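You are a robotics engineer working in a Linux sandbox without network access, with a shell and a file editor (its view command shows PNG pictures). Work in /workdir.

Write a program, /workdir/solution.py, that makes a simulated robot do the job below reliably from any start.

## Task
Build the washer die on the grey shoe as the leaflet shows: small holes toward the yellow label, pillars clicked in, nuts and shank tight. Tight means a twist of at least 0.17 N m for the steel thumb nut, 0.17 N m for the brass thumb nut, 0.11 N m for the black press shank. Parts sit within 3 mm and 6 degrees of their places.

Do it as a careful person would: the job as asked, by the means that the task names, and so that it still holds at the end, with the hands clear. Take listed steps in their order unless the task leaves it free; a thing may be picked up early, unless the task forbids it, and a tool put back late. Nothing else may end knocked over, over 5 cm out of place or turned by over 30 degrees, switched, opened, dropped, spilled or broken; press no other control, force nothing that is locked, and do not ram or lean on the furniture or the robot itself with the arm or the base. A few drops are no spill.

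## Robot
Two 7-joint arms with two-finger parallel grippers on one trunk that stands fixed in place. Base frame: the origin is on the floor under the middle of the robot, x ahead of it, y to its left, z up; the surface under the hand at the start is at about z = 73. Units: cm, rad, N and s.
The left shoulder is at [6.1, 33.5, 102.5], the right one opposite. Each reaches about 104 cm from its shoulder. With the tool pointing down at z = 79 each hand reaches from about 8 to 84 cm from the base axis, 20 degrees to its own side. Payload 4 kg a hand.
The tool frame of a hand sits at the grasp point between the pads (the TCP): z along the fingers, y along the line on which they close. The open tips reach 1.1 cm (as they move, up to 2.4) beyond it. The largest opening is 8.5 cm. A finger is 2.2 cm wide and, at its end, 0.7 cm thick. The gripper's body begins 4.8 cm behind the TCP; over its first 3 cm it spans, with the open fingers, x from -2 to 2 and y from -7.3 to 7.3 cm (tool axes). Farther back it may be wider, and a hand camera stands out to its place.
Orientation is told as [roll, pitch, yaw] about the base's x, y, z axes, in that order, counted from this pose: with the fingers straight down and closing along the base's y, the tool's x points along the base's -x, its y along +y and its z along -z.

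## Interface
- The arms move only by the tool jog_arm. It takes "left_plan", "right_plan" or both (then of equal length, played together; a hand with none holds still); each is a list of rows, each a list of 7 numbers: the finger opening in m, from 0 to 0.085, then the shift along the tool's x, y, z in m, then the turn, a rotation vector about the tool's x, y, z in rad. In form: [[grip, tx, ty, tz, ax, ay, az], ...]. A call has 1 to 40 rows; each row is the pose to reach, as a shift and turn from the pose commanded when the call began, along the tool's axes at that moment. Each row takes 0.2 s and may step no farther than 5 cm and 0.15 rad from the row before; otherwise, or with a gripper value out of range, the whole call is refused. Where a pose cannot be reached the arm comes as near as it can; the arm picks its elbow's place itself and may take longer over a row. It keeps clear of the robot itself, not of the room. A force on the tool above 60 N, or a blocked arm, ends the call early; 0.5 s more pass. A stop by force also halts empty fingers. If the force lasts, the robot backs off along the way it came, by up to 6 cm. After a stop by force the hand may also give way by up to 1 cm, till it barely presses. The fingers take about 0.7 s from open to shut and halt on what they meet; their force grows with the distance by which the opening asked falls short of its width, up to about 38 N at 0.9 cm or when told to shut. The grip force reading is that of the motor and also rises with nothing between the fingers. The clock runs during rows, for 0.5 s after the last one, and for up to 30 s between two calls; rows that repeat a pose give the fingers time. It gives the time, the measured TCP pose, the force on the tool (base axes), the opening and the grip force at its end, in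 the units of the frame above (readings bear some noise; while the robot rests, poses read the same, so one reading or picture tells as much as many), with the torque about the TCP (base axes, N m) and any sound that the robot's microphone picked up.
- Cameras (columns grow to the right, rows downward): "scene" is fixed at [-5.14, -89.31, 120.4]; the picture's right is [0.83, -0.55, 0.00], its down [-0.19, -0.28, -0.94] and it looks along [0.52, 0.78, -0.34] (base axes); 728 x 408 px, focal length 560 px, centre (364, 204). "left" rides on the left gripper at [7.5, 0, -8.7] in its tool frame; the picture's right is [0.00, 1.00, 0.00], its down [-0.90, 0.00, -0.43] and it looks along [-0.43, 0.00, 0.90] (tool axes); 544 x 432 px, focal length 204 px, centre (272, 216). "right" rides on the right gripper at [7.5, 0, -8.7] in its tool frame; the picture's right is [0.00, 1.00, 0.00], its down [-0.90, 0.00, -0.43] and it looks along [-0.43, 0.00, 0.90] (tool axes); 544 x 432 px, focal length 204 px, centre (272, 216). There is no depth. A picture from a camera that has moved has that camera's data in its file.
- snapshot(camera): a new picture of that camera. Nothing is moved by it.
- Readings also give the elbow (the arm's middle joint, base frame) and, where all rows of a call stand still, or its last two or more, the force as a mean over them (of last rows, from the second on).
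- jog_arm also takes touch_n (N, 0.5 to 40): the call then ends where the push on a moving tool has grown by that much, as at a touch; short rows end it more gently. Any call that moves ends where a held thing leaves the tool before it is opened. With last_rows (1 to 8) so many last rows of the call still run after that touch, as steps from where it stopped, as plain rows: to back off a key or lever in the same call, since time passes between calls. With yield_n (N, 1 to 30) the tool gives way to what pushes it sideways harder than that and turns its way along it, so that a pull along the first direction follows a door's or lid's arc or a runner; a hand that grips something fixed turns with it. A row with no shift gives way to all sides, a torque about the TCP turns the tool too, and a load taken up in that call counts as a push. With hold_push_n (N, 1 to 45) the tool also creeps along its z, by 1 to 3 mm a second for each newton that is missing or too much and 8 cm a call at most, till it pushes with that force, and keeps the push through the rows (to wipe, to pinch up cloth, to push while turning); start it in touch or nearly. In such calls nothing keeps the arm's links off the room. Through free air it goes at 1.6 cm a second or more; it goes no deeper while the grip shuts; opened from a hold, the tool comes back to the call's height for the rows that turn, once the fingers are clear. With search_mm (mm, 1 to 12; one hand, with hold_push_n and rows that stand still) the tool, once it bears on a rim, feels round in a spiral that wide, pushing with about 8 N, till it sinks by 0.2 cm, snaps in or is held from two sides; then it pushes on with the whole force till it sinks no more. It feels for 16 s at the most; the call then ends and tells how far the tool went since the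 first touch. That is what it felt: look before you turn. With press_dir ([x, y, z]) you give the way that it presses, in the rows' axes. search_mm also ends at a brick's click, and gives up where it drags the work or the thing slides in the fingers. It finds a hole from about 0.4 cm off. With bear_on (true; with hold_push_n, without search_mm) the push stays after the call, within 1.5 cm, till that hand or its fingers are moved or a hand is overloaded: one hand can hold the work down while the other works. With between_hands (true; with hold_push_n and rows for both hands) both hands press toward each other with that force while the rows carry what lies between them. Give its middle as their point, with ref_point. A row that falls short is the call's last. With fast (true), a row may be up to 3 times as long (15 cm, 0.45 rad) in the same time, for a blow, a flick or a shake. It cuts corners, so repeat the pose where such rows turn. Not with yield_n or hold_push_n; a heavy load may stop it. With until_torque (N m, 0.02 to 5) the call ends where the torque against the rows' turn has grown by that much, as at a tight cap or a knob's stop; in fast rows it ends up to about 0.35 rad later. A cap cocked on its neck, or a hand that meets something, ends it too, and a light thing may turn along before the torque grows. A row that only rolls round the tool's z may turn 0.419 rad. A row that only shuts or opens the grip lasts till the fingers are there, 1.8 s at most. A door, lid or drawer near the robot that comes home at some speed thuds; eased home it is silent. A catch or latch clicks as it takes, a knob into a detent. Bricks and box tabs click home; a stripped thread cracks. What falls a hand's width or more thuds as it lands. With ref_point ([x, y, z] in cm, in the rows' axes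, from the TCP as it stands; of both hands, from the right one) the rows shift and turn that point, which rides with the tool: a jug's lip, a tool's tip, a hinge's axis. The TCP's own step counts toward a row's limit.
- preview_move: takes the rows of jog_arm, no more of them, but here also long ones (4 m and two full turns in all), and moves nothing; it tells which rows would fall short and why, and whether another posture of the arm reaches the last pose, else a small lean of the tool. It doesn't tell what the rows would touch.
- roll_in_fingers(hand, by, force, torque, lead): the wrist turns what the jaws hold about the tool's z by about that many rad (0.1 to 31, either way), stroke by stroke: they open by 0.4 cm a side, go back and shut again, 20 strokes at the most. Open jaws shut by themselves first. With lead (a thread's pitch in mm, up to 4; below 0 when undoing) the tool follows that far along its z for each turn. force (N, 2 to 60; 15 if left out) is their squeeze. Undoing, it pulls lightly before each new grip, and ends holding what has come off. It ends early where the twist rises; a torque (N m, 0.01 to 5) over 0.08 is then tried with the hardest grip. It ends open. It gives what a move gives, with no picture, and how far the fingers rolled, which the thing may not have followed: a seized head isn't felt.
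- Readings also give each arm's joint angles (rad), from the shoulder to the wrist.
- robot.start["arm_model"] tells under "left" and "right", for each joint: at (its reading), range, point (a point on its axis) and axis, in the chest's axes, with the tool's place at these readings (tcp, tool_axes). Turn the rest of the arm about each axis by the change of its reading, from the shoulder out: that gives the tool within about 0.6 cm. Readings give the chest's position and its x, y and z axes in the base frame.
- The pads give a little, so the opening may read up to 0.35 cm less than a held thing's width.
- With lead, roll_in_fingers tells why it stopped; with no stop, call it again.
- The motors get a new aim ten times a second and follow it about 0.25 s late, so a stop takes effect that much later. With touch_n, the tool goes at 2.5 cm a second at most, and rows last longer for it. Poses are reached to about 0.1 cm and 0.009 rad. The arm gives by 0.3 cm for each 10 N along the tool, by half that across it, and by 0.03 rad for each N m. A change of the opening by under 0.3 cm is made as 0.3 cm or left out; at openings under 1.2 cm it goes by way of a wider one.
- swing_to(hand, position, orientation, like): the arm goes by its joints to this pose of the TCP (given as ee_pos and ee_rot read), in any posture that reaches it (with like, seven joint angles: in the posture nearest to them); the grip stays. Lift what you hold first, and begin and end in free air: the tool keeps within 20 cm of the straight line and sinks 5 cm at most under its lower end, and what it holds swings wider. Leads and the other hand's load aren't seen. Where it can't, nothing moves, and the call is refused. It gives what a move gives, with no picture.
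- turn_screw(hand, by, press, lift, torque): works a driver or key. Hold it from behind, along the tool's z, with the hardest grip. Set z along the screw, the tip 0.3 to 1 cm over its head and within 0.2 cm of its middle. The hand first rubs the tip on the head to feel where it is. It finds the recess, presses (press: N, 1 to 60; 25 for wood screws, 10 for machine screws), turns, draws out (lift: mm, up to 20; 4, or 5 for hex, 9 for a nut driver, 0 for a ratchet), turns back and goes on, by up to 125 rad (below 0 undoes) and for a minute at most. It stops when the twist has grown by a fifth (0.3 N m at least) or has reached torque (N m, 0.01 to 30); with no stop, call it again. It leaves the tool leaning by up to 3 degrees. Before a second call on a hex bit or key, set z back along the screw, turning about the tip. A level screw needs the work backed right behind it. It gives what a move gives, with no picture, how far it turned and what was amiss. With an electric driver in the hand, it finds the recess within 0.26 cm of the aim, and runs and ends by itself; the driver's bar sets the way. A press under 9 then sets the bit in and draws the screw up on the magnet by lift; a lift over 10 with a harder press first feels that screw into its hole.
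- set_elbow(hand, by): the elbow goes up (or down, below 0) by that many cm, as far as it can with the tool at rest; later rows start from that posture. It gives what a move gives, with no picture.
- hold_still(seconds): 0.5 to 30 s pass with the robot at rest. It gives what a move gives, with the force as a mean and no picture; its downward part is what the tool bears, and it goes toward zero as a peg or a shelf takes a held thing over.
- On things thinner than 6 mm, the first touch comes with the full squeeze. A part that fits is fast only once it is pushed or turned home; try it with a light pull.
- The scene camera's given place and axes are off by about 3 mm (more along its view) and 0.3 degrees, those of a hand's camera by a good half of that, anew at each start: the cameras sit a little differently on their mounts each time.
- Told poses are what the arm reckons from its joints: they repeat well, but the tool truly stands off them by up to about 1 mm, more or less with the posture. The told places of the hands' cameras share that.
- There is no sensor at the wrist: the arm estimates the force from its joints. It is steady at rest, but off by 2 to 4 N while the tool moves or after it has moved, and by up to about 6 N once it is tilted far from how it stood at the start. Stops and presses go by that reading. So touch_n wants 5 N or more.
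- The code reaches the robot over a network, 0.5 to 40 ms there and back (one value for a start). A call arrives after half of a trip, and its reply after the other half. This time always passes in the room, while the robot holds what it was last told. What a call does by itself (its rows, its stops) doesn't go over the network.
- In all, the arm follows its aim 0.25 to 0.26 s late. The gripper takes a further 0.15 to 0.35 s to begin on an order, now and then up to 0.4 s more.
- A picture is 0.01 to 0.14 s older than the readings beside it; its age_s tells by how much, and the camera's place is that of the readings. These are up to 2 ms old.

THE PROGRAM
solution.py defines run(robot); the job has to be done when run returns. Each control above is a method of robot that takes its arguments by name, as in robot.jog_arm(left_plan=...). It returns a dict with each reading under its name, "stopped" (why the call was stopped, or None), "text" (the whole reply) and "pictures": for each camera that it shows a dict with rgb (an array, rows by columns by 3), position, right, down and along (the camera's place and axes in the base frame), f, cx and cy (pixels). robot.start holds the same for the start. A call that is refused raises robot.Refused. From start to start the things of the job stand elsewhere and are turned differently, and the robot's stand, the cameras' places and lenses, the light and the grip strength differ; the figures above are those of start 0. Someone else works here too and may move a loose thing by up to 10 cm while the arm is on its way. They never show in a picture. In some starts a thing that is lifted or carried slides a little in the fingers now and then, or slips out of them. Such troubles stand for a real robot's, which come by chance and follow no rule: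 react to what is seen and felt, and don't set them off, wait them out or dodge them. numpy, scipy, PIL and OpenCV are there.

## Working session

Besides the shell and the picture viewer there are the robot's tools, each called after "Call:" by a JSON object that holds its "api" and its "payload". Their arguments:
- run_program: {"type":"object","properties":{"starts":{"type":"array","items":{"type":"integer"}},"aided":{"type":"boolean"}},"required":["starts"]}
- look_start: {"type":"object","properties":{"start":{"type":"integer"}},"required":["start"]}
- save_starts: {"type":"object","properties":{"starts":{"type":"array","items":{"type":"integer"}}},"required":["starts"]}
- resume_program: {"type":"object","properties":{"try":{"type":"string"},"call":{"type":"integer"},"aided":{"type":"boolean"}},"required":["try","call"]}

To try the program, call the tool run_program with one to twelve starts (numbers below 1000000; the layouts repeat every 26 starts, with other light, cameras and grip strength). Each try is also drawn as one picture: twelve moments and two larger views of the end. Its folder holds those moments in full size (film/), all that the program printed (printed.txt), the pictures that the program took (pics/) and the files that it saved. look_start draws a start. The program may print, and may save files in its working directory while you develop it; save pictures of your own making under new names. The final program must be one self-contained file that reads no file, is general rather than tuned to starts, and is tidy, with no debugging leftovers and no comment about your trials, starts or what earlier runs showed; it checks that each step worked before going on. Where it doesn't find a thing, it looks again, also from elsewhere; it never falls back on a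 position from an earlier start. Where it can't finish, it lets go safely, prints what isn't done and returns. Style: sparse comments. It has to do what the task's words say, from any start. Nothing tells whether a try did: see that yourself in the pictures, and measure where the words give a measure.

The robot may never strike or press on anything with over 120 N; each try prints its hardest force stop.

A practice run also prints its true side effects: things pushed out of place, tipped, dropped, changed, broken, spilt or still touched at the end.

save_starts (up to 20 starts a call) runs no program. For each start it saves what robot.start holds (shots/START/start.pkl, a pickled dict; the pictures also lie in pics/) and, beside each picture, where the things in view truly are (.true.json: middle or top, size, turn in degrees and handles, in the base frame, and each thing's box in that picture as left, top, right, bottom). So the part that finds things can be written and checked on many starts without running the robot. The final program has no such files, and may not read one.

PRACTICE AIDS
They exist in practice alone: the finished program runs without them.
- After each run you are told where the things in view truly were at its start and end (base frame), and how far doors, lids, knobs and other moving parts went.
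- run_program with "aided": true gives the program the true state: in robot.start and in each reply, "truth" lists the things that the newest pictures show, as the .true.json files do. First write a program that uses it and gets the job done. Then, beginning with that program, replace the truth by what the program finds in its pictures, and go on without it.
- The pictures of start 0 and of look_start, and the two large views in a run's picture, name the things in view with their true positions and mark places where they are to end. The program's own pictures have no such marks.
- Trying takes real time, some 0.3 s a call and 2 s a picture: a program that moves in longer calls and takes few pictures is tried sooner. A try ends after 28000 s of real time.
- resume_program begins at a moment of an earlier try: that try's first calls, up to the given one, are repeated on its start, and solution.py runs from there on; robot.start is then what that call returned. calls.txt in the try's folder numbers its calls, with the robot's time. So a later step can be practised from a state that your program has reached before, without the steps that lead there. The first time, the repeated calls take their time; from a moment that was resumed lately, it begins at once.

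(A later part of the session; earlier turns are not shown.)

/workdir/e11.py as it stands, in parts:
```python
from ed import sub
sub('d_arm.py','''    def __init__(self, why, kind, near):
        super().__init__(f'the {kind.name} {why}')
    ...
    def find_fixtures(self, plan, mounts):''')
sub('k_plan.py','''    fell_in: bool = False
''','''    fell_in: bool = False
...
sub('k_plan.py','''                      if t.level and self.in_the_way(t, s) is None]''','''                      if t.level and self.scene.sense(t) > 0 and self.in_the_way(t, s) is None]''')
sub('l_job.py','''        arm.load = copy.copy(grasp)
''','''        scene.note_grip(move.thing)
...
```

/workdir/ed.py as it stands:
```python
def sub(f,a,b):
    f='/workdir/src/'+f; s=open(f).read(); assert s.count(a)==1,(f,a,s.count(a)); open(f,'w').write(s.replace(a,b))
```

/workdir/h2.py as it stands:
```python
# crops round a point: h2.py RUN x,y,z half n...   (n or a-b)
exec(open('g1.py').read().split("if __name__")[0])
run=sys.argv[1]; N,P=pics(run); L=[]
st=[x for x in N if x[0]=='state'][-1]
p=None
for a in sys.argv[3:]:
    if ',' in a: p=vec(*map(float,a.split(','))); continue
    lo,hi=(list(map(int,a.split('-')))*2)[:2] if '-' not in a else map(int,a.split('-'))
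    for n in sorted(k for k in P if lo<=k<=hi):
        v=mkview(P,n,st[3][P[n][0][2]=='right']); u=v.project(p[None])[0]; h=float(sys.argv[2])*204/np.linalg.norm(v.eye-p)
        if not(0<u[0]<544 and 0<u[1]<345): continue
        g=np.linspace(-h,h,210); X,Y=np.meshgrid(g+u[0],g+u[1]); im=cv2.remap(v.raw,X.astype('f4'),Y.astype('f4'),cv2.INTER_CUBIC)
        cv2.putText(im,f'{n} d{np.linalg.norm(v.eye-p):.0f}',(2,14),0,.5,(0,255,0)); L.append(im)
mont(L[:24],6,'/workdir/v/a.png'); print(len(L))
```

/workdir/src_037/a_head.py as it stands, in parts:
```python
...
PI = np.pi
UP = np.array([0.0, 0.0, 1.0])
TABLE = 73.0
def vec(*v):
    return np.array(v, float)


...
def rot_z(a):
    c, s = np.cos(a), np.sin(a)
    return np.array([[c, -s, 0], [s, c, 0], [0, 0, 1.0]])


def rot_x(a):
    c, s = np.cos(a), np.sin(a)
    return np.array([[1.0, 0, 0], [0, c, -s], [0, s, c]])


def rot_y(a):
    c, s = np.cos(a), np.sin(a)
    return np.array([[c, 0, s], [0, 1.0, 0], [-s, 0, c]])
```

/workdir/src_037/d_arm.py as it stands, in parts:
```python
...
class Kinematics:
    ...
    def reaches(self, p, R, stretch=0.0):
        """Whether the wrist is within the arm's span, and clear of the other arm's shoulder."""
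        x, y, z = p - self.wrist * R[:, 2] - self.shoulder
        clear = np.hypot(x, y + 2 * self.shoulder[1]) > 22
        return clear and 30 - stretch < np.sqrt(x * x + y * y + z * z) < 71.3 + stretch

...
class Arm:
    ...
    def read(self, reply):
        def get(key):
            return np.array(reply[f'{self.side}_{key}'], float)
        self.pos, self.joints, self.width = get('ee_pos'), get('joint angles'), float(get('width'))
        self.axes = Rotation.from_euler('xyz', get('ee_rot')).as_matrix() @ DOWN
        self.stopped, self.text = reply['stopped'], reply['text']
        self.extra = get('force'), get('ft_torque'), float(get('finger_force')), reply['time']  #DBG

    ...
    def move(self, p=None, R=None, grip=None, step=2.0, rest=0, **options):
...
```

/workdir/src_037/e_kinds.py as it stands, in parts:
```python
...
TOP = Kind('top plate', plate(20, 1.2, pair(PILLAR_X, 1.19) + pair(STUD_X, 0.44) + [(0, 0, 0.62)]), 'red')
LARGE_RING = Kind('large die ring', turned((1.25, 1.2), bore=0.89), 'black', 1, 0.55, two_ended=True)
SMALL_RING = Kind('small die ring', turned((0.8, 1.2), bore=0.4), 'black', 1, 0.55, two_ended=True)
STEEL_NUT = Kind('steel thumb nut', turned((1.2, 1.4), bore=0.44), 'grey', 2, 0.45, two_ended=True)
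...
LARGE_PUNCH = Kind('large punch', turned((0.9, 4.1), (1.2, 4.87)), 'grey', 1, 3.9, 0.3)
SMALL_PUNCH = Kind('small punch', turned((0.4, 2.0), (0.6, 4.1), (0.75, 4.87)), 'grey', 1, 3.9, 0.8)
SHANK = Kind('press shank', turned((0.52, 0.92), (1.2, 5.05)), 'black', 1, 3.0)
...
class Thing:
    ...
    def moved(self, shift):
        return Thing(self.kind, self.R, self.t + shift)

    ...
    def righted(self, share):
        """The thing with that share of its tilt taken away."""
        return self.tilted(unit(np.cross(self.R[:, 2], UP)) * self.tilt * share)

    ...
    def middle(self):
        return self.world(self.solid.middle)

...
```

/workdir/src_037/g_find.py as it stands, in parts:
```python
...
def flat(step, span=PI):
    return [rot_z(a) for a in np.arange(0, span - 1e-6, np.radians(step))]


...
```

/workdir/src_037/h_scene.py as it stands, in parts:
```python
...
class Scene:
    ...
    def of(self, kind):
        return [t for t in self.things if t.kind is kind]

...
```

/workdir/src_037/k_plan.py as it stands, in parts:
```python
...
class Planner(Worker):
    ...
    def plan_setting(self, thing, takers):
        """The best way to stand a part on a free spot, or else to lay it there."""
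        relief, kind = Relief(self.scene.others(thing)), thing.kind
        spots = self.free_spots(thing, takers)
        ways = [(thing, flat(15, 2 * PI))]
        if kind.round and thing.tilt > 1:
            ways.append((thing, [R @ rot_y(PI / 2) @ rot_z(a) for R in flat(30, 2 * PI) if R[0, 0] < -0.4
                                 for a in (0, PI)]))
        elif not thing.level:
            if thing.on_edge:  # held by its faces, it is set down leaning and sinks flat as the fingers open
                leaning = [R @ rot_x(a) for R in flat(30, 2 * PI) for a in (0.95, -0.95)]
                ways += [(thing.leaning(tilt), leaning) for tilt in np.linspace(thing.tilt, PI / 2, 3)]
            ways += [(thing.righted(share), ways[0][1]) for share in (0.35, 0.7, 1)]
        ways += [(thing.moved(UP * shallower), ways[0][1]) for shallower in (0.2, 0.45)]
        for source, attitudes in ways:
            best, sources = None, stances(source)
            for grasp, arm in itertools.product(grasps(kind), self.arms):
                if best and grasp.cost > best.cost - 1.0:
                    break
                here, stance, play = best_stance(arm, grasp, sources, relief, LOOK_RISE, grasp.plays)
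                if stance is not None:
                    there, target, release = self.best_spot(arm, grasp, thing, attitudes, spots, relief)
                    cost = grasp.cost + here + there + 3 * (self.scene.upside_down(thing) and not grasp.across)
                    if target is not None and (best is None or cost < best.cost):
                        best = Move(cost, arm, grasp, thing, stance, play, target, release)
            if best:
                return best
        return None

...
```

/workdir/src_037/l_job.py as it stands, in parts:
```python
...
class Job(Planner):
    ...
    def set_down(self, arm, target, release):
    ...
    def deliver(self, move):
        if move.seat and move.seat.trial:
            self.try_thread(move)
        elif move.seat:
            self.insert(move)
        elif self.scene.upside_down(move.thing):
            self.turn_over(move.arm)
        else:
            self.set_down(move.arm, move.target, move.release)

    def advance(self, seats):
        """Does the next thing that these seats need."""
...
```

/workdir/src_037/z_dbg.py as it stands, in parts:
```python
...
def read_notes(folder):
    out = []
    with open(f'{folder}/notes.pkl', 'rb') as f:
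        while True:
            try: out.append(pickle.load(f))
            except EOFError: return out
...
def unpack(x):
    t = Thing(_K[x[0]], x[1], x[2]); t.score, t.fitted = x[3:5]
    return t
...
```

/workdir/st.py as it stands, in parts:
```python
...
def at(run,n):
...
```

```bash
cd /workdir && grep -nE "small punch" runs/037_start220/log.txt | grep -v faint | sed 's/small punch/sp/g' | cut -c1-200 | head -30; grep -nE "^(FORCED|LOST|gone|nudged)" runs/037_start220/log.txt | cut -c1-160
```

```text
141:  <sp [46.3  -0.31 75.43] tilt 0 yaw -0.0 s 0.38>
372:gone [<sp [46.3  -0.31 75.43] tilt 0 yaw -0.0 s 0.38>]
380:  fallen [<sp [ 41.75 -15.41  75.41] tilt 13 yaw -0.5 s 0.08>, <sp [ 41.86 -15.16  75.67] tilt 9 yaw 1.6 s 0.06>, <sp [55.32  4.97 76.67] tilt 52 yaw 8.1 s 0.04>]
382:search 15 [<die spring [ 37.95 -10.85  74.22] tilt 90 yaw 9.5 s 0.76>] missing ['sp']
394:  fallen [<sp [ 49.92 -22.1   73.89] tilt 75 yaw -94.9 s 0.18>, <sp [ 49.97 -22.25  74.38] tilt 94 yaw 88.2 s 0.18>, <sp [ 49.97 -22.7   73.94] tilt 72 yaw -92.8 s 0.17>]
396:search 24 [] missing ['sp']
494:  fallen [<sp [83.06 14.28 75.17] tilt 175 yaw -180.0 s 0.16>, <sp [84.12 -5.51 75.23] tilt 175 yaw 180.0 s 0.07>, <sp [84.01 -5.23 75.29] tilt 154 yaw -179.9 s 0.05>]
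496:search 200 [<sp [ 49.85 -19.45  73.63] tilt 86 yaw 94.0 s 0.28>] missing []
1150:MOVE <sp [ 70.61 -62.54  73.63] tilt 86 yaw 172.9 s 0.23> right <sp [ 40.   -28.    75.44] tilt 0 yaw 180.0 s 0.00> cost 3.55 slant 0.68 across -0.7 low 1.69 play 1.8
1156:  seen <sp [ 70.82 -62.88  73.63] tilt 86 yaw 175.5 s 0.14> moved [ 0.21 -0.34  0.  ]
1162:LOST the sp was not between the fingers
1177:  fallen [<sp [ 58.2  -62.99  75.18] tilt 172 yaw 179.5 s 0.09>, <sp [ 58.45 -63.    75.56] tilt 171 yaw -180.0 s 0.08>, <sp [ 58.43 -63.01  75.39] tilt 170 yaw -179.9 s 0.08>]
1178:  seated? [<sp [55.79 -0.99 79.34] tilt 0 yaw -89.9 s 0.08>, <sp [55.79 -0.99 79.79] tilt 0 yaw -89.9 s 0.08>]
1179:search 15 [] missing ['sp']
1208:  fallen [<sp [ 55.5  -41.68  74.53] tilt 83 yaw 66.2 s 0.05>, <sp [ 55.52 -41.7   74.57] tilt 82 yaw 77.0 s 0.04>, <sp [ 55.23 -40.97  74.13] tilt 78 yaw 83.6 s 0.03>]
1209:  seated? [<sp [55.79 -0.99 79.34] tilt 0 yaw -89.9 s 0.08>, <sp [55.79 -0.99 79.79] tilt 0 yaw -89.9 s 0.08>]
1210:search 24 [<sp [ 51.99 -63.86  73.63] tilt 86 yaw 179.8 s 0.37>] missing []
1327:  fallen [<sp [83.08 14.26 75.16] tilt 175 yaw 180.0 s 0.18>, <sp [56.34 -0.86 82.84] tilt 15 yaw -0.8 s 0.07>, <sp [56.23 -0.8  82.73] tilt 11 yaw -0.1 s 0.05>]
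1328:  seated? [<sp [55.82 -1.02 79.33] tilt 0 yaw -89.9 s -0.10>, <sp [55.84 -1.   79.82] tilt 0 yaw -89.9 s -0.00>]
1329:search 200 [<sp [ 24.95 -62.6   73.63] tilt 86 yaw 173.3 s 0.27>] missing []
1340:MOVE <sp [ 24.82 -63.84  73.63] tilt 86 yaw -177.0 s 0.23> right <sp [ 40.   -34.    75.44] tilt 0 yaw -45.0 s 0.00> cost 3.67 slant -0.68 across 0.7 low 1.69 play 1.8
1345:  seen <sp [ 24.67 -64.19  73.63] tilt 86 yaw -175.0 s 0.30> moved [-0.15 -0.36 -0.  ]
1351:LOST the sp was not between the fingers
1362:  fallen [<sp [ 35.94 -63.88  74.99] tilt 14 yaw 0.2 s 0.07>, <sp [ 21.37 -50.33  75.69] tilt 158 yaw -179.3 s 0.04>, <sp [ 21.79 -51.08  75.45] tilt 167 yaw 178.1 s 0.00>]
1363:  seated? [<sp [55.79 -0.99 79.34] tilt 0 yaw -89.9 s 0.08>, <sp [55.79 -0.99 79.79] tilt 0 yaw -89.9 s 0.08>]
1364:search 15 [<sp [ 37.39 -64.04  73.63] tilt 86 yaw 1.0 s 0.37>] missing []
1372:MOVE <sp [ 37.22 -64.03  73.63] tilt 86 yaw 2.0 s 0.35> right <sp [ 40.   -40.    75.44] tilt 0 yaw 165.0 s 0.00> cost 3.74 slant 0.68 across -0.7 low 1.69 play 1.8
1377:  seen <sp [ 37.24 -64.11  73.63] tilt 86 yaw -4.2 s 0.26> moved [ 0.02 -0.08 -0.  ]
1383:LOST the sp was not between the fingers
1395:  fallen [<sp [ 21.33 -57.95  75.75] tilt 12 yaw 2.2 s 0.15>, <sp [ 41.31 -63.42  74.96] tilt 14 yaw -0.2 s 0.07>, <sp [ 41.26 -63.4   74.99] tilt 15 yaw 1.8 s 0.06>]
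301:FORCED DROP stripper plate 3.94
304:LOST the stripper plate slipped out
318:gone [<die spring [44.54 -6.83 75.  ] tilt 0 yaw -0.0 s 0.76>]
372:gone [<small punch [46.3  -0.31 75.43] tilt 0 yaw -0.0 s 0.38>]
643:LOST the steel thumb nut slipped out
1162:LOST the small punch was not between the fingers
1351:LOST the small punch was not between the fingers
1383:LOST the small punch was not between the fingers
```

View /workdir/runs/037_start220/film.png

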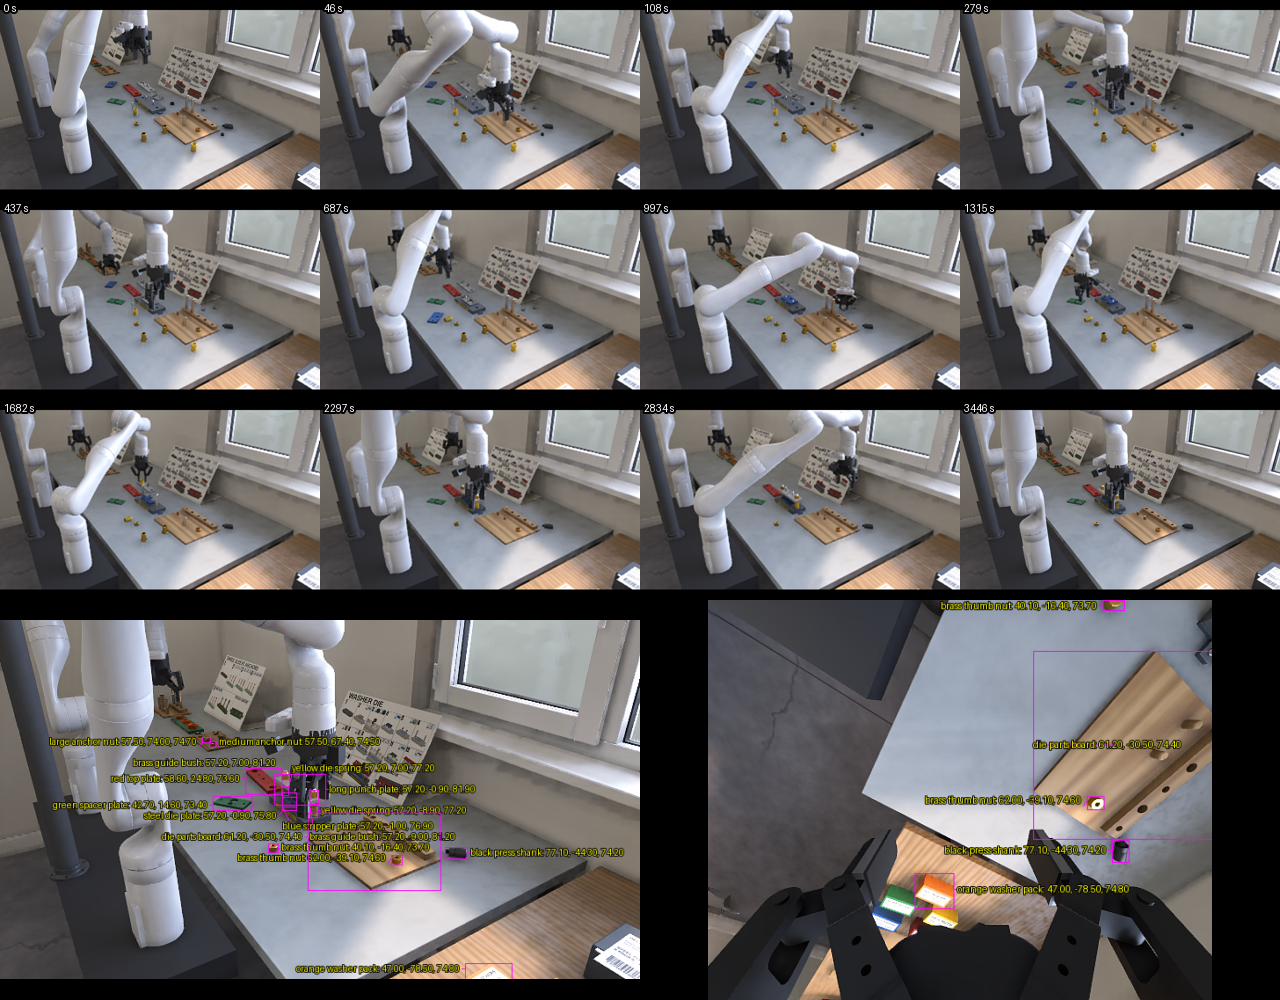

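```bash
cd /workdir && n=$(grep -n "FORCED DROP" runs/037_start219/log.txt | head -1 | cut -d: -f1); tail -n +$n runs/037_start219/log.txt | grep -E "^(FORCED|MOVE|LOST|TROUBLE|search|gone)|fallen|seated|checkpoint|seen" | sed 's/small die ring/sr/g' | cut -c1-170 | head -36; echo; n=$(grep -n "FORCED DROP small" runs/037_start213/log.txt | head -1 | cut -d: -f1); tail -n +$n runs/037_start213/log.txt | grep -E "^(FORCED|MOVE|LOST|TROUBLE|search|gone)|checkpoint|seen" | sed 's/small punch/sp/g' | cut -c1-130 | head -70
```

```text
FORCED DROP sr 1.08
LOST the sr slipped out
  checkpoint 209 rss 268
gone [<die spring [47.49 10.53 75.  ] tilt 0 yaw -0.0 s 0.78>]
  fallen [<sr [65.75 -7.32 73.73] tilt 67 yaw 155.9 s 0.41>, <sr [65.72 -7.3  73.84] tilt 66 yaw 155.4 s 0.38>, <sr [65.5  -7.21 73.84] tilt 106 yaw -24.8 s 0.28>]
  seated? [<sr [55.93  3.97 75.86] tilt 0 yaw -90.1 s 0.02>]
search 15 [<die spring [49.95 20.18 75.  ] tilt 0 yaw 0.0 s 0.76>, <sr [65.75 -7.32 73.73] tilt 67 yaw 155.9 s 0.41>] missing []
  checkpoint 225 rss 268
MOVE <sr [65.72 -7.36 73.72] tilt 67 yaw 157.6 s 0.39> left <sr [42.  10.  73.6] tilt 0 yaw 30.0 s 0.00> cost 5.14 slant -0.85 across -0.5 low 0.55 play 1.8
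  seen <sr [65.66 -7.35 73.72] tilt 67 yaw 155.3 s 0.27> moved [-0.05  0.01 -0.  ]
LOST the sr was not between the fingers
  checkpoint 236 rss 268
  fallen [<sr [ 73.17 -12.74  73.52] tilt 101 yaw -68.6 s 0.35>, <sr [ 73.17 -12.75  73.5 ] tilt 102 yaw -69.4 s 0.34>, <sr [ 73.14 -12.74  73.6 ] tilt 103 yaw -73.0 s 0.
  seated? [<sr [55.95  3.96 75.84] tilt 0 yaw -90.1 s 0.04>]
search 15 [<sr [ 73.17 -12.74  73.52] tilt 101 yaw -68.6 s 0.35>] missing []
  fallen [<sr [45.43  0.71 73.37] tilt 16 yaw -5.9 s 0.22>, <sr [45.41  0.81 73.73] tilt 3 yaw 0.1 s 0.15>, <sr [56.    3.99 76.53] tilt 25 yaw -97.3 s 0.15>]
  seated? [<sr [55.95  3.97 75.9 ] tilt 0 yaw -90.1 s 0.06>]
search 24 [] missing ['sr']
  checkpoint 277 rss 268
MOVE <sr [45.42  0.69 73.32] tilt 15 yaw -7.6 s 0.32> right <sr [42.  10.  73.6] tilt 0 yaw -135.0 s 0.00> cost 4.02 slant 0 across -0.7 low 0.55 play 1.8
  seen <sr [45.34  0.77 73.32] tilt 15 yaw -53.4 s 0.32> moved [-0.09  0.08  0.  ]
LOST the sr could not be reached
  checkpoint 284 rss 268
  fallen [<sr [57.1  12.11 74.74] tilt 15 yaw -1.2 s 0.26>, <sr [57.13 12.13 74.73] tilt 15 yaw -3.2 s 0.24>, <sr [57.11 12.12 74.74] tilt 15 yaw 1.1 s 0.23>]
  seated? [<sr [55.91  3.95 75.8 ] tilt 0 yaw -90.1 s 0.02>]
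search 15 [] missing ['sr']
  fallen [<sr [57.12 12.11 74.79] tilt 14 yaw -1.0 s 0.25>, <sr [57.13 12.1  74.79] tilt 13 yaw 1.1 s 0.21>, <sr [57.13 12.09 74.79] tilt 12 yaw -0.8 s 0.19>]
  seated? [<sr [55.93  3.96 75.87] tilt 0 yaw -90.1 s 0.03>]
search 24 [] missing ['sr']
  fallen [<sr [55.88  4.11 76.18] tilt 104 yaw 92.2 s 0.21>, <sr [55.87  3.96 76.12] tilt 89 yaw -22.4 s 0.16>, <sr [55.92  3.95 76.07] tilt 93 yaw -84.1 s 0.14>]
  seated? [<sr [55.89  3.98 75.86] tilt 0 yaw -90.1 s -0.00>]
search 200 [<sr [58.01  3.91 77.2 ] tilt 90 yaw -137.3 s 0.25>] missing []
  checkpoint 422 rss 270
  fallen [<sr [55.6   3.91 76.74] tilt 103 yaw 177.9 s 0.18>, <sr [56.09  3.73 76.2 ] tilt 76 yaw -114.0 s 0.16>, <sr [56.05  3.75 76.06] tilt 74 yaw -121.6 s 0.15>]
  seated? [<sr [55.94  3.87 75.79] tilt 0 yaw -90.1 s 0.01>]
search 15 [] missing ['sr']

FORCED DROP sp 4.03
LOST the sp slipped out
  checkpoint 749 rss 271
search 15 [<sp [55.36  9.23 81.43] tilt 99 yaw -93.2 s 0.38>] missing []
  checkpoint 766 rss 271
LOST the sp seems out of reach
  checkpoint 766 rss 271
search 15 [] missing ['sp']
  checkpoint 784 rss 271
LOST the sp seems out of reach
  checkpoint 784 rss 271
search 15 [] missing ['sp']
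search 24 [] missing ['sp']
search 200 [<sp [55.56  9.28 81.63] tilt 86 yaw -90.1 s 0.41>] missing []
  checkpoint 919 rss 273
MOVE <sp [ 32.42 -61.31  73.63] tilt 86 yaw 91.3 s 0.26> right <sp [ 38.78 -23.89  73.75] tilt 90 yaw 120.0 s 0.00> cost 4.73 slan
  seen <sp [ 32.63 -61.31  73.63] tilt 86 yaw 84.8 s 0.12> moved [0.21 0.   0.  ]
LOST the sp was not between the fingers
  checkpoint 927 rss 273
search 15 [] missing ['sp']
search 24 [] missing ['sp']
search 200 [<sp [55.42  9.37 82.09] tilt 63 yaw 90.0 s 0.34>] missing []
  checkpoint 1074 rss 279
MOVE <sp [ 31.89 -59.29  73.63] tilt 86 yaw 84.5 s 0.23> right <sp [ 38.78 -23.89  73.75] tilt 90 yaw 120.0 s 0.00> cost 4.79 slan
  seen <sp [ 31.85 -59.3   73.63] tilt 86 yaw 85.6 s 0.45> moved [-0.04 -0.    0.  ]
LOST the sp was not between the fingers
  checkpoint 1082 rss 279
search 15 [] missing ['sp']
search 24 [] missing ['sp']
search 200 [<sp [55.56  9.26 81.99] tilt 93 yaw -91.8 s 0.38>] missing []
  checkpoint 1213 rss 279
MOVE <sp [55.55  9.26 81.63] tilt 86 yaw -90.2 s 0.36> left <sp [44.78 23.89 73.75] tilt 90 yaw -120.0 s 0.00> cost 8.22 slant 1.5
  seen <sp [55.38  9.26 81.63] tilt 86 yaw -91.9 s 0.54> moved [-0.16 -0.01  0.  ]
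  checkpoint 1229 rss 279
MOVE <sp [44.86 23.95 73.75] tilt 90 yaw -120.0 s 1.00> left <sp [46.   26.   75.44] tilt 0 yaw -150.0 s 0.00> cost 3.62 slant 0.6
  seen <sp [44.63 23.95 73.75] tilt 90 yaw 55.7 s 0.50> moved [-0.23  0.   -0.  ]
  checkpoint 1251 rss 279
MOVE <sp [46.03 26.   75.44] tilt 0 yaw -150.0 s 1.00> left seat cost 1.63 slant 0 across 0 low 3.9 play 1.8
  seen <sp [45.68 25.83 75.43] tilt 0 yaw -150.0 s 0.46> moved [-0.35 -0.17 -0.  ]
  checkpoint 1271 rss 279
  checkpoint 1282 rss 279
MOVE <spacer plate [41.9  13.85 73.4 ] tilt 0 yaw 165.9 s 0.81> left seat cost 0.9 slant 0 across 0 low 0.16 play 1.8
  seen <spacer plate [41.94 13.84 73.4 ] tilt 0 yaw 165.9 s 0.81> moved [ 0.04 -0.01 -0.  ]
  checkpoint 1312 rss 279
  checkpoint 1314 rss 279
MOVE <top plate [58.31 42.94 73.6 ] tilt 0 yaw 75.4 s 0.87> left seat cost 0.02 slant 0 across 0 low 0.2 play 1.8
  seen <top plate [58.28 42.89 73.6 ] tilt 0 yaw 75.4 s 0.89> moved [-0.04 -0.05  0.  ]
FORCED DROP top plate 4.17
LOST the top plate slipped out
  checkpoint 1328 rss 279
gone [<brass thumb nut [41.5   2.49 73.7 ] tilt 0 yaw 0.0 s 0.78>]
search 15 [<top plate [44.21  9.08 73.6 ] tilt 0 yaw -88.3 s 0.87>, <brass thumb nut [40.72  2.5  73.88] tilt 12 yaw 6.5 s 0.59>] 
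  checkpoint 1340 rss 279
MOVE <top plate [44.21  9.08 73.6 ] tilt 0 yaw -88.3 s 0.87> left <top plate [34.  20.  73.6] tilt 0 yaw 0.0 s 0.00> cost 0.51 sla
  seen <top plate [44.2   9.07 73.6 ] tilt 0 yaw -88.2 s 0.92> moved [-0.01 -0.01 -0.  ]
  checkpoint 1356 rss 279
MOVE <press shank [ 78.95 -33.14  74.2 ] tilt 90 yaw -49.3 s 0.75> right <press shank [40.   -8.   75.53] tilt 0 yaw 180.0 s 0.00>
  seen <press shank [ 78.93 -33.13  74.2 ] tilt 90 yaw -49.7 s 0.77> moved [-0.02  0.01  0.  ]
LOST the press shank slipped out
  checkpoint 1370 rss 279
search 15 [<press shank [ 77.8  -32.92  74.2 ] tilt 90 yaw -52.4 s 0.68>] missing []
  checkpoint 1380 rss 279
MOVE <press shank [ 77.8  -32.92  74.2 ] tilt 90 yaw -52.4 s 0.68> right <press shank [40.   -8.   75.53] tilt 0 yaw 180.0 s 0.00>
  seen <press shank [ 77.8  -32.95  74.2 ] tilt 90 yaw -52.1 s 0.66> moved [-0.   -0.04  0.  ]
  checkpoint 1402 rss 279
MOVE <press shank [40.02 -7.96 75.53] tilt 0 yaw 180.0 s 1.00> right seat cost 0.02 slant 0 across 0 low 3.0 play 1.8
  seen <press shank [40.05 -7.97 75.53] tilt 0 yaw 180.0 s 0.78> moved [ 0.03 -0.01  0.  ]
LOST the press shank slipped out
  checkpoint 1412 rss 279
search 15 [<press shank [43.12 -6.21 74.2 ] tilt 90 yaw -151.2 s 0.77>] missing []
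```

```bash
cd /workdir && awk '/checkpoint/{n=$2} n>=1412' runs/037_start213/log.txt | grep -E "^(FORCED|MOVE|LOST|TROUBLE|search|gone)|checkpoint|seen" | cut -c1-200 | head -24; python3 h2.py 037_start219 3 55.9,4,76.4 205-225 255-277
```

```text
  checkpoint 1412 rss 279
search 15 [<press shank [43.12 -6.21 74.2 ] tilt 90 yaw -151.2 s 0.77>] missing []
  checkpoint 1420 rss 279
MOVE <press shank [43.12 -6.21 74.2 ] tilt 90 yaw -151.2 s 0.77> left <press shank [37.81 -9.26 74.2 ] tilt 90 yaw -150.0 s 0.00> cost 3.52 slant 1.2 across 0.5 low 1.86 play 1.8
  seen <press shank [43.18 -6.28 74.2 ] tilt 90 yaw -151.4 s 0.71> moved [ 0.06 -0.07  0.  ]
  checkpoint 1440 rss 279
MOVE <press shank [37.85 -9.35 74.2 ] tilt 90 yaw -150.0 s 1.00> left <press shank [37.81 -9.26 74.2 ] tilt 90 yaw -150.0 s 0.00> cost 3.52 slant 1.2 across 0.5 low 1.86 play 1.8
  seen <press shank [37.88 -9.28 74.2 ] tilt 90 yaw -149.8 s 0.77> moved [0.03 0.06 0.  ]
  checkpoint 1456 rss 279
MOVE <press shank [37.85 -9.25 74.2 ] tilt 90 yaw -150.0 s 1.00> left <press shank [37.81 -9.26 74.2 ] tilt 90 yaw -150.0 s 0.00> cost 3.52 slant 1.2 across 0.5 low 1.86 play 1.8
  seen <press shank [37.82 -9.26 74.2 ] tilt 90 yaw 31.3 s 0.73> moved [-0.04 -0.01  0.  ]
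  checkpoint 1472 rss 279
MOVE <press shank [37.88 -9.28 74.2 ] tilt 90 yaw -150.0 s 1.00> left <press shank [37.81 -9.26 74.2 ] tilt 90 yaw -150.0 s 0.00> cost 3.52 slant 1.2 across 0.5 low 1.86 play 1.8
  seen <press shank [37.9  -9.35 74.2 ] tilt 90 yaw -149.0 s 0.75> moved [ 0.02 -0.07  0.  ]
  checkpoint 1488 rss 279
MOVE <press shank [37.87 -9.31 74.2 ] tilt 90 yaw -150.0 s 1.00> left <press shank [37.81 -9.26 74.2 ] tilt 90 yaw -150.0 s 0.00> cost 3.52 slant 1.2 across 0.5 low 1.86 play 1.8
  seen <press shank [37.84 -9.34 74.2 ] tilt 90 yaw -145.9 s 0.76> moved [-0.03 -0.04  0.  ]
  checkpoint 1504 rss 279
MOVE <press shank [37.82 -9.28 74.2 ] tilt 90 yaw -150.0 s 1.00> left <press shank [37.81 -9.26 74.2 ] tilt 90 yaw -150.0 s 0.00> cost 3.52 slant 1.2 across 0.5 low 1.86 play 1.8
  seen <press shank [37.84 -9.22 74.2 ] tilt 90 yaw -150.0 s 0.78> moved [0.01 0.06 0.  ]
  checkpoint 1520 rss 279
MOVE <press shank [37.87 -9.28 74.2 ] tilt 90 yaw -150.0 s 1.00> left <press shank [37.81 -9.26 74.2 ] tilt 90 yaw -150.0 s 0.00> cost 3.52 slant 1.2 across 0.5 low 1.86 play 1.8
  seen <press shank [37.79 -9.24 74.2 ] tilt 90 yaw -148.6 s 0.75> moved [-0.09  0.04  0.  ]
  checkpoint 1536 rss 279
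15
```

View /workdir/v/a.png

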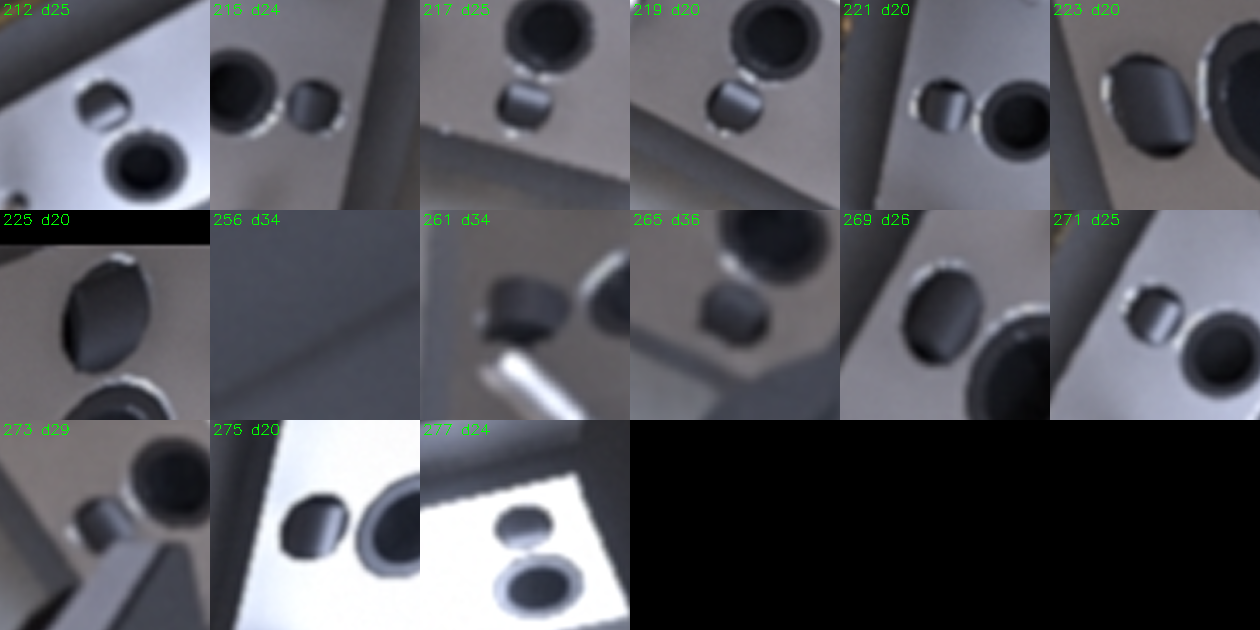

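```bash
cd /workdir && cat > h9.py <<'EOF'
exec(open("g1.py").read().split("\nif __name__")[0])
D=[]
for run in sorted(r for r in os.listdir('runs') if r.startswith(('020','024','025','029','035'))):
    for x in read_notes('runs/'+run):
        if x[0] in('view','grip','pick'):
            pos,ax=(x[6],x[7]) if x[0]=='view' else (x[3],x[4]); w=pos-31*ax[:,2]; s=vec(6,33*(1 if x[2]=='right' else -1))
            D.append((round(np.linalg.norm(w[:2]-s),1),run[:3]+run[9:],x[0],w.round()))
D.sort(key=lambda d:d[0]); print(len(D),sum(d[0]<22 for d in D)); [print(*d) for d in D[:14]]
EOF
python3 h9.py; for r in 020_start45 020_start46 025_start71 035_start201 035_start202 035_start204; do grep -A2 "^refused" runs/$r/log.txt | cut -c1-70 | tr '\n' '|' | cut -c1-330; echo; done
```

```text
16197 53
14.1 035206 view [ 20.  33. 101.]
14.1 035206 pick [ 20.  33. 101.]
14.1 035206 view [20. 33. 95.]
14.1 035206 grip [20. 33. 95.]
15.3 035207 view [ 11. -19.  95.]
15.3 035207 grip [ 11. -19.  95.]
15.4 035207 view [ 11. -19. 102.]
15.4 035207 pick [ 11. -19. 102.]
15.5 02438 view [ 22. -32.  95.]
15.5 02438 grip [ 22. -32.  95.]
15.6 02438 view [ 22. -32. 101.]
15.6 02438 pick [ 22. -32. 101.]
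16.2 035201 view [ 21. -28. 110.]
18.0 02431 view [ 20. -21. 101.]
refused it found no way there; nothing moved|    #523 3006s r swing  [76.49 -2.8  91.61] F [-2.   0.9 -2.2] T [ 0.0|    #524 3015s r swing  [73.31  0.26 92.22] F [ 0.4  0.9 -2.2] T [-0.0|refused it found no way there; nothing moved|    #525 3022s r swing  [70.06  2.84 91.61] F [ 0.   0.4 -1. ] T [ 0.0|    #526 3031s r swing  [67

refused it found no way there; nothing moved|    #371 2206s r swing  [67.03  3.75 91.76] F [ 1.2 -2.1 -2.1] T [0.13|    #372 2215s r swing  [62.18 12.11 92.05] F [ 1.2 -2.1 -0.8] T [ 0.1|

refused it found no way there; nothing moved|    #408 1207s l swing  [76.6  -1.38 91.47] F [-0.8 -3.6 -2.4] T [ 0.5|    #409 1211s l swing  [73.36  0.84 92.17] F [-4.3 -0.6 -1.7] T [ 0.1|refused it found no way there; nothing moved|    #410 1215s l swing  [70.3   3.98 91.43] F [-0.4 -2.9 -1.5] T [ 0.4|    #411 1218s l swing  [67

refused it found no way there; nothing moved|    #412 1215s l swing  [76.63 -1.31 91.54] F [-2.1  0.8  1.2] T [ 0.0|    #413 1218s l swing  [73.4   0.99 92.1 ] F [-1.9  0.   0.8] T [ 0.2|refused it found no way there; nothing moved|    #414 1222s l swing  [70.33  4.08 91.41] F [-2.5 -0.4  1. ] T [ 0.2|    #415 1226s l swing  [67

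refused it found no way there; nothing moved|    #504 1609s r swing  [66.87  3.81 91.76] F [-2.3 -0.8 -3.5] T [ 0.2|    #505 1612s r swing  [62.2  12.07 92.08] F [-1.5 -1.2 -3.7] T [ 0.2|

refused it found no way there; nothing moved|    #932 2391s r swing  [ 74.78 -17.01  84.83] F [ 1.1  2.  -0.1] T [-|    #933 2394s r swing  [ 73.7  -14.95  87.06] F [2.9 1.1 0.5] T [-0.2|
```

```bash
cd /workdir && cat > e12.py <<'EOF'
from ed import sub
sub('d_arm.py','self.shoulder[1]) > 22','self.shoulder[1]) > 15')
sub('k_plan.py','''        ways = [(thing, flat(15, 2 * PI))]
        if kind.round and thing.tilt > 1:
            ways.append((thing, [R @ rot_y(PI / 2) @ rot_z(a) for R in flat(30, 2 * PI) if R[0, 0] < -0.4
                                 for a in (0, PI)]))
        elif not thing.level:
            if thing.on_edge:  # held by its faces, it is set down leaning and sinks flat as the fingers open
                leaning = [R @ rot_x(a) for R in flat(30, 2 * PI) for a in (0.95, -0.95)]
                ways += [(thing.leaning(tilt), leaning) for tilt in np.linspace(thing.tilt, PI / 2, 3)]
            ways += [(thing.righted(share), ways[0][1]) for share in (0.35, 0.7, 1)]
        ways += [(thing.moved(UP * shallower), ways[0][1]) for shallower in (0.2, 0.45)]
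''','''        upright, lies = flat(15, 2 * PI), kind.round and thing.tilt > 1
        lying = [R @ rot_y(PI / 2) @ rot_z(a) for R in flat(30, 2 * PI) if R[0, 0] < -0.4 for a in (0, PI)]
        ends = [upright, lying] if lies else [upright]
        ways = [(thing, end) for end in ends]
        if thing.on_edge:  # held by its faces, it is set down leaning and sinks flat as the fingers open
            leaning = [R @ rot_x(a) for R in flat(30, 2 * PI) for a in (0.95, -0.95)]
            ways += [(thing.leaning(tilt), leaning) for tilt in np.linspace(thing.tilt, PI / 2, 3)]
        if not lies and not thing.level:
            ways += [(thing.righted(share), upright) for share in (0.35, 0.7, 1)]
        ways += [(thing.moved(UP * shallower), end) for shallower in (0.2, 0.45) for end in ends]
''')
sub('l_job.py','''        else:
            self.set_down(move.arm, move.target, move.release)
''','''        else:
            if move.thing.placed and abs(move.thing.tilt - move.target.tilt) < 0.1:  # its last spot was of no use
                self.shunned.append(vec(*move.thing.middle[:2], TABLE))
            self.set_down(move.arm, move.target, move.release)
''')
EOF
python3 e12.py; cat > h1.py <<'EOF'
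exec(open('/workdir/st.py').read())
R,job=at('037_start213',766); seats=[s for x in job.steps for s in x if s.kind is SMALL_PUNCH]
S=job.scene
if not S.of(SMALL_PUNCH):
    x=[x for x in read_notes('runs/037_start213') if x[0]=='state' and x[1]==766][0]; S.things+=[unpack(t) for t in x[2] if t[0]=='small punch']
print(S.of(SMALL_PUNCH))
for _ in range(3): job.advance(seats)
R,job=at('037_start213',1420); S=job.scene; S.fell[TOP]=UP; S.of(TOP)[0].placed=True; seats=[s for x in job.steps for s in x if s.kind is TOP]
for _ in range(6): job.advance(seats)
EOF
python3 h1.py 2>&1 | cut -c1-200; free -g | head -2
```

```text
[<small punch [55.36  9.25 81.42] tilt 96 yaw -94.7 s 0.35>]
1s MOVE <small punch [55.36  9.25 81.42] tilt 96 yaw -94.7 s 0.35> left <small punch [44.78 23.89 73.75] tilt 90 yaw -120.0 s 0.00> cost 9.4 slant 1.57 across 0 low 1.33 play 0.6
1s MOVE <small punch [44.78 23.89 73.75] tilt 90 yaw -120.0 s 1.00> left <small punch [46.   26.   75.44] tilt 0 yaw -150.0 s 0.00> cost 3.62 slant 0.68 across -0.7 low 1.69 play 1.8
2s MOVE <small punch [46.   26.   75.44] tilt 0 yaw -150.0 s 1.00> left seat cost 1.63 slant 0 across 0 low 3.9 play 1.8
3s MOVE <press shank [43.12 -6.21 74.2 ] tilt 90 yaw -151.2 s 0.77> left <press shank [37.81 -9.26 74.2 ] tilt 90 yaw -150.0 s 0.00> cost 3.52 slant 1.2 across 0.5 low 1.86 play 1.8
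3s MOVE <press shank [37.81 -9.26 74.2 ] tilt 90 yaw -150.0 s 1.00> left <press shank [40.   -8.   75.53] tilt 0 yaw 30.0 s 0.00> cost 2.95 slant 0.85 across 0 low 3.0 play 1.8
3s MOVE <press shank [40.   -8.   75.53] tilt 0 yaw 30.0 s 1.00> right seat cost 0.22 slant 0 across 0 low 3.0 play 1.8
4s MOVE <top plate [33.99 20.05 73.6 ] tilt 0 yaw 0.0 s 1.00> left <top plate [34.  20.  73.6] tilt 0 yaw -30.0 s 0.00> cost 1.77 slant 0 across 1 low 0.2 play 1.8
               total        used        free      shared  buff/cache   available
Mem:               3           0           3           0           0           3
```

```bash
cd /workdir && ls | head -100 && cat build.py
```

```text
a1.py
a10.py
a11.py
a12.py
a13.py
a14.py
a15.py
a16.py
a17.py
a18.py
a19.py
a2.py
a3.py
a4.py
a5.py
a6.py
a7.py
a8.py
a9.py
an.py
b1.py
b2.py
b3.py
b4.py
b5.py
b6.py
b7.py
b8.py
build.py
c1.py
crop.py
cs.py
dv.py
e1.py
e10.py
e11.py
e12.py
e2.py
e3.py
e4.py
e5.py
e6.py
e7.py
e8.py
e9.py
ed.py
ends.py
ep.py
episodes.pkl
ev.sh
exp1.py
exp2.py
exp3.py
exp_drag.py
f1.py
f2.py
f3.py
f4.py
f5.py
f6.py
f7.py
f8.py
g1.py
g2.py
g3.py
g4.py
geo.py
h1.py
h2.py
h3.py
h4.py
h5.py
h6.py
h7.py
h8.py
h9.py
hook.py
hook2.py
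kin0.py
lib0.py
m1.py
m2.py
m3.py
m4.py
meas.py
mid.py
mock.py
mock2.py
mock3.py
mock4.py
mode.txt
mont.py
mount0.pkl
o1.txt
o2.txt
p1.py
pics
pm.py
r1.py
import glob,sys,re
final='final' in sys.argv
out=''.join(open(f).read() for f in sorted(glob.glob('/workdir/src/[a-y]*.py')))
if final: out=''.join(l for l in out.splitlines(True) if not l.rstrip().endswith('#DBG')); out=re.sub(r'\n{4,}','\n\n\n',out).rstrip()+'\n'
else: out+='\n\n'+open('/workdir/src/z_dbg.py').read()
open('/workdir/solution.py','w').write(out); compile(out,'solution.py','exec'); print(len(out.splitlines()),'lines')
```

```bash
cd /workdir && wc -l src/*.py && diff -r src src_037 | head -120
```

```text
    56 src/a_head.py
    93 src/b_solid.py
    91 src/c_view.py
   245 src/d_arm.py
   157 src/e_kinds.py
   160 src/f_fit.py
   190 src/g_find.py
   254 src/h_scene.py
   161 src/i_grasp.py
   267 src/j_robot.py
   298 src/k_plan.py
   493 src/l_job.py
    92 src/z_dbg.py
  2557 total
diff -r src/d_arm.py src_037/d_arm.py
54c54
<         clear = np.hypot(x, y + 2 * self.shoulder[1]) > 15
---
>         clear = np.hypot(x, y + 2 * self.shoulder[1]) > 22
diff -r src/k_plan.py src_037/k_plan.py
184,193c184,193
<         upright, lies = flat(15, 2 * PI), kind.round and thing.tilt > 1
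<         lying = [R @ rot_y(PI / 2) @ rot_z(a) for R in flat(30, 2 * PI) if R[0, 0] < -0.4 for a in (0, PI)]
<         ends = [upright, lying] if lies else [upright]
<         ways = [(thing, end) for end in ends]
<         if thing.on_edge:  # held by its faces, it is set down leaning and sinks flat as the fingers open
<             leaning = [R @ rot_x(a) for R in flat(30, 2 * PI) for a in (0.95, -0.95)]
<             ways += [(thing.leaning(tilt), leaning) for tilt in np.linspace(thing.tilt, PI / 2, 3)]
<         if not lies and not thing.level:
<             ways += [(thing.righted(share), upright) for share in (0.35, 0.7, 1)]
<         ways += [(thing.moved(UP * shallower), end) for shallower in (0.2, 0.45) for end in ends]
---
>         ways = [(thing, flat(15, 2 * PI))]
>         if kind.round and thing.tilt > 1:
>             ways.append((thing, [R @ rot_y(PI / 2) @ rot_z(a) for R in flat(30, 2 * PI) if R[0, 0] < -0.4
>                                  for a in (0, PI)]))
>         elif not thing.level:
>             if thing.on_edge:  # held by its faces, it is set down leaning and sinks flat as the fingers open
>                 leaning = [R @ rot_x(a) for R in flat(30, 2 * PI) for a in (0.95, -0.95)]
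>                 ways += [(thing.leaning(tilt), leaning) for tilt in np.linspace(thing.tilt, PI / 2, 3)]
>             ways += [(thing.righted(share), ways[0][1]) for share in (0.35, 0.7, 1)]
>         ways += [(thing.moved(UP * shallower), ways[0][1]) for shallower in (0.2, 0.45)]
diff -r src/l_job.py src_037/l_job.py
415,416d414
<             if move.thing.placed and abs(move.thing.tilt - move.target.tilt) < 0.1:  # its last spot was of no use
<                 self.shunned.append(vec(*move.thing.middle[:2], TABLE))
```

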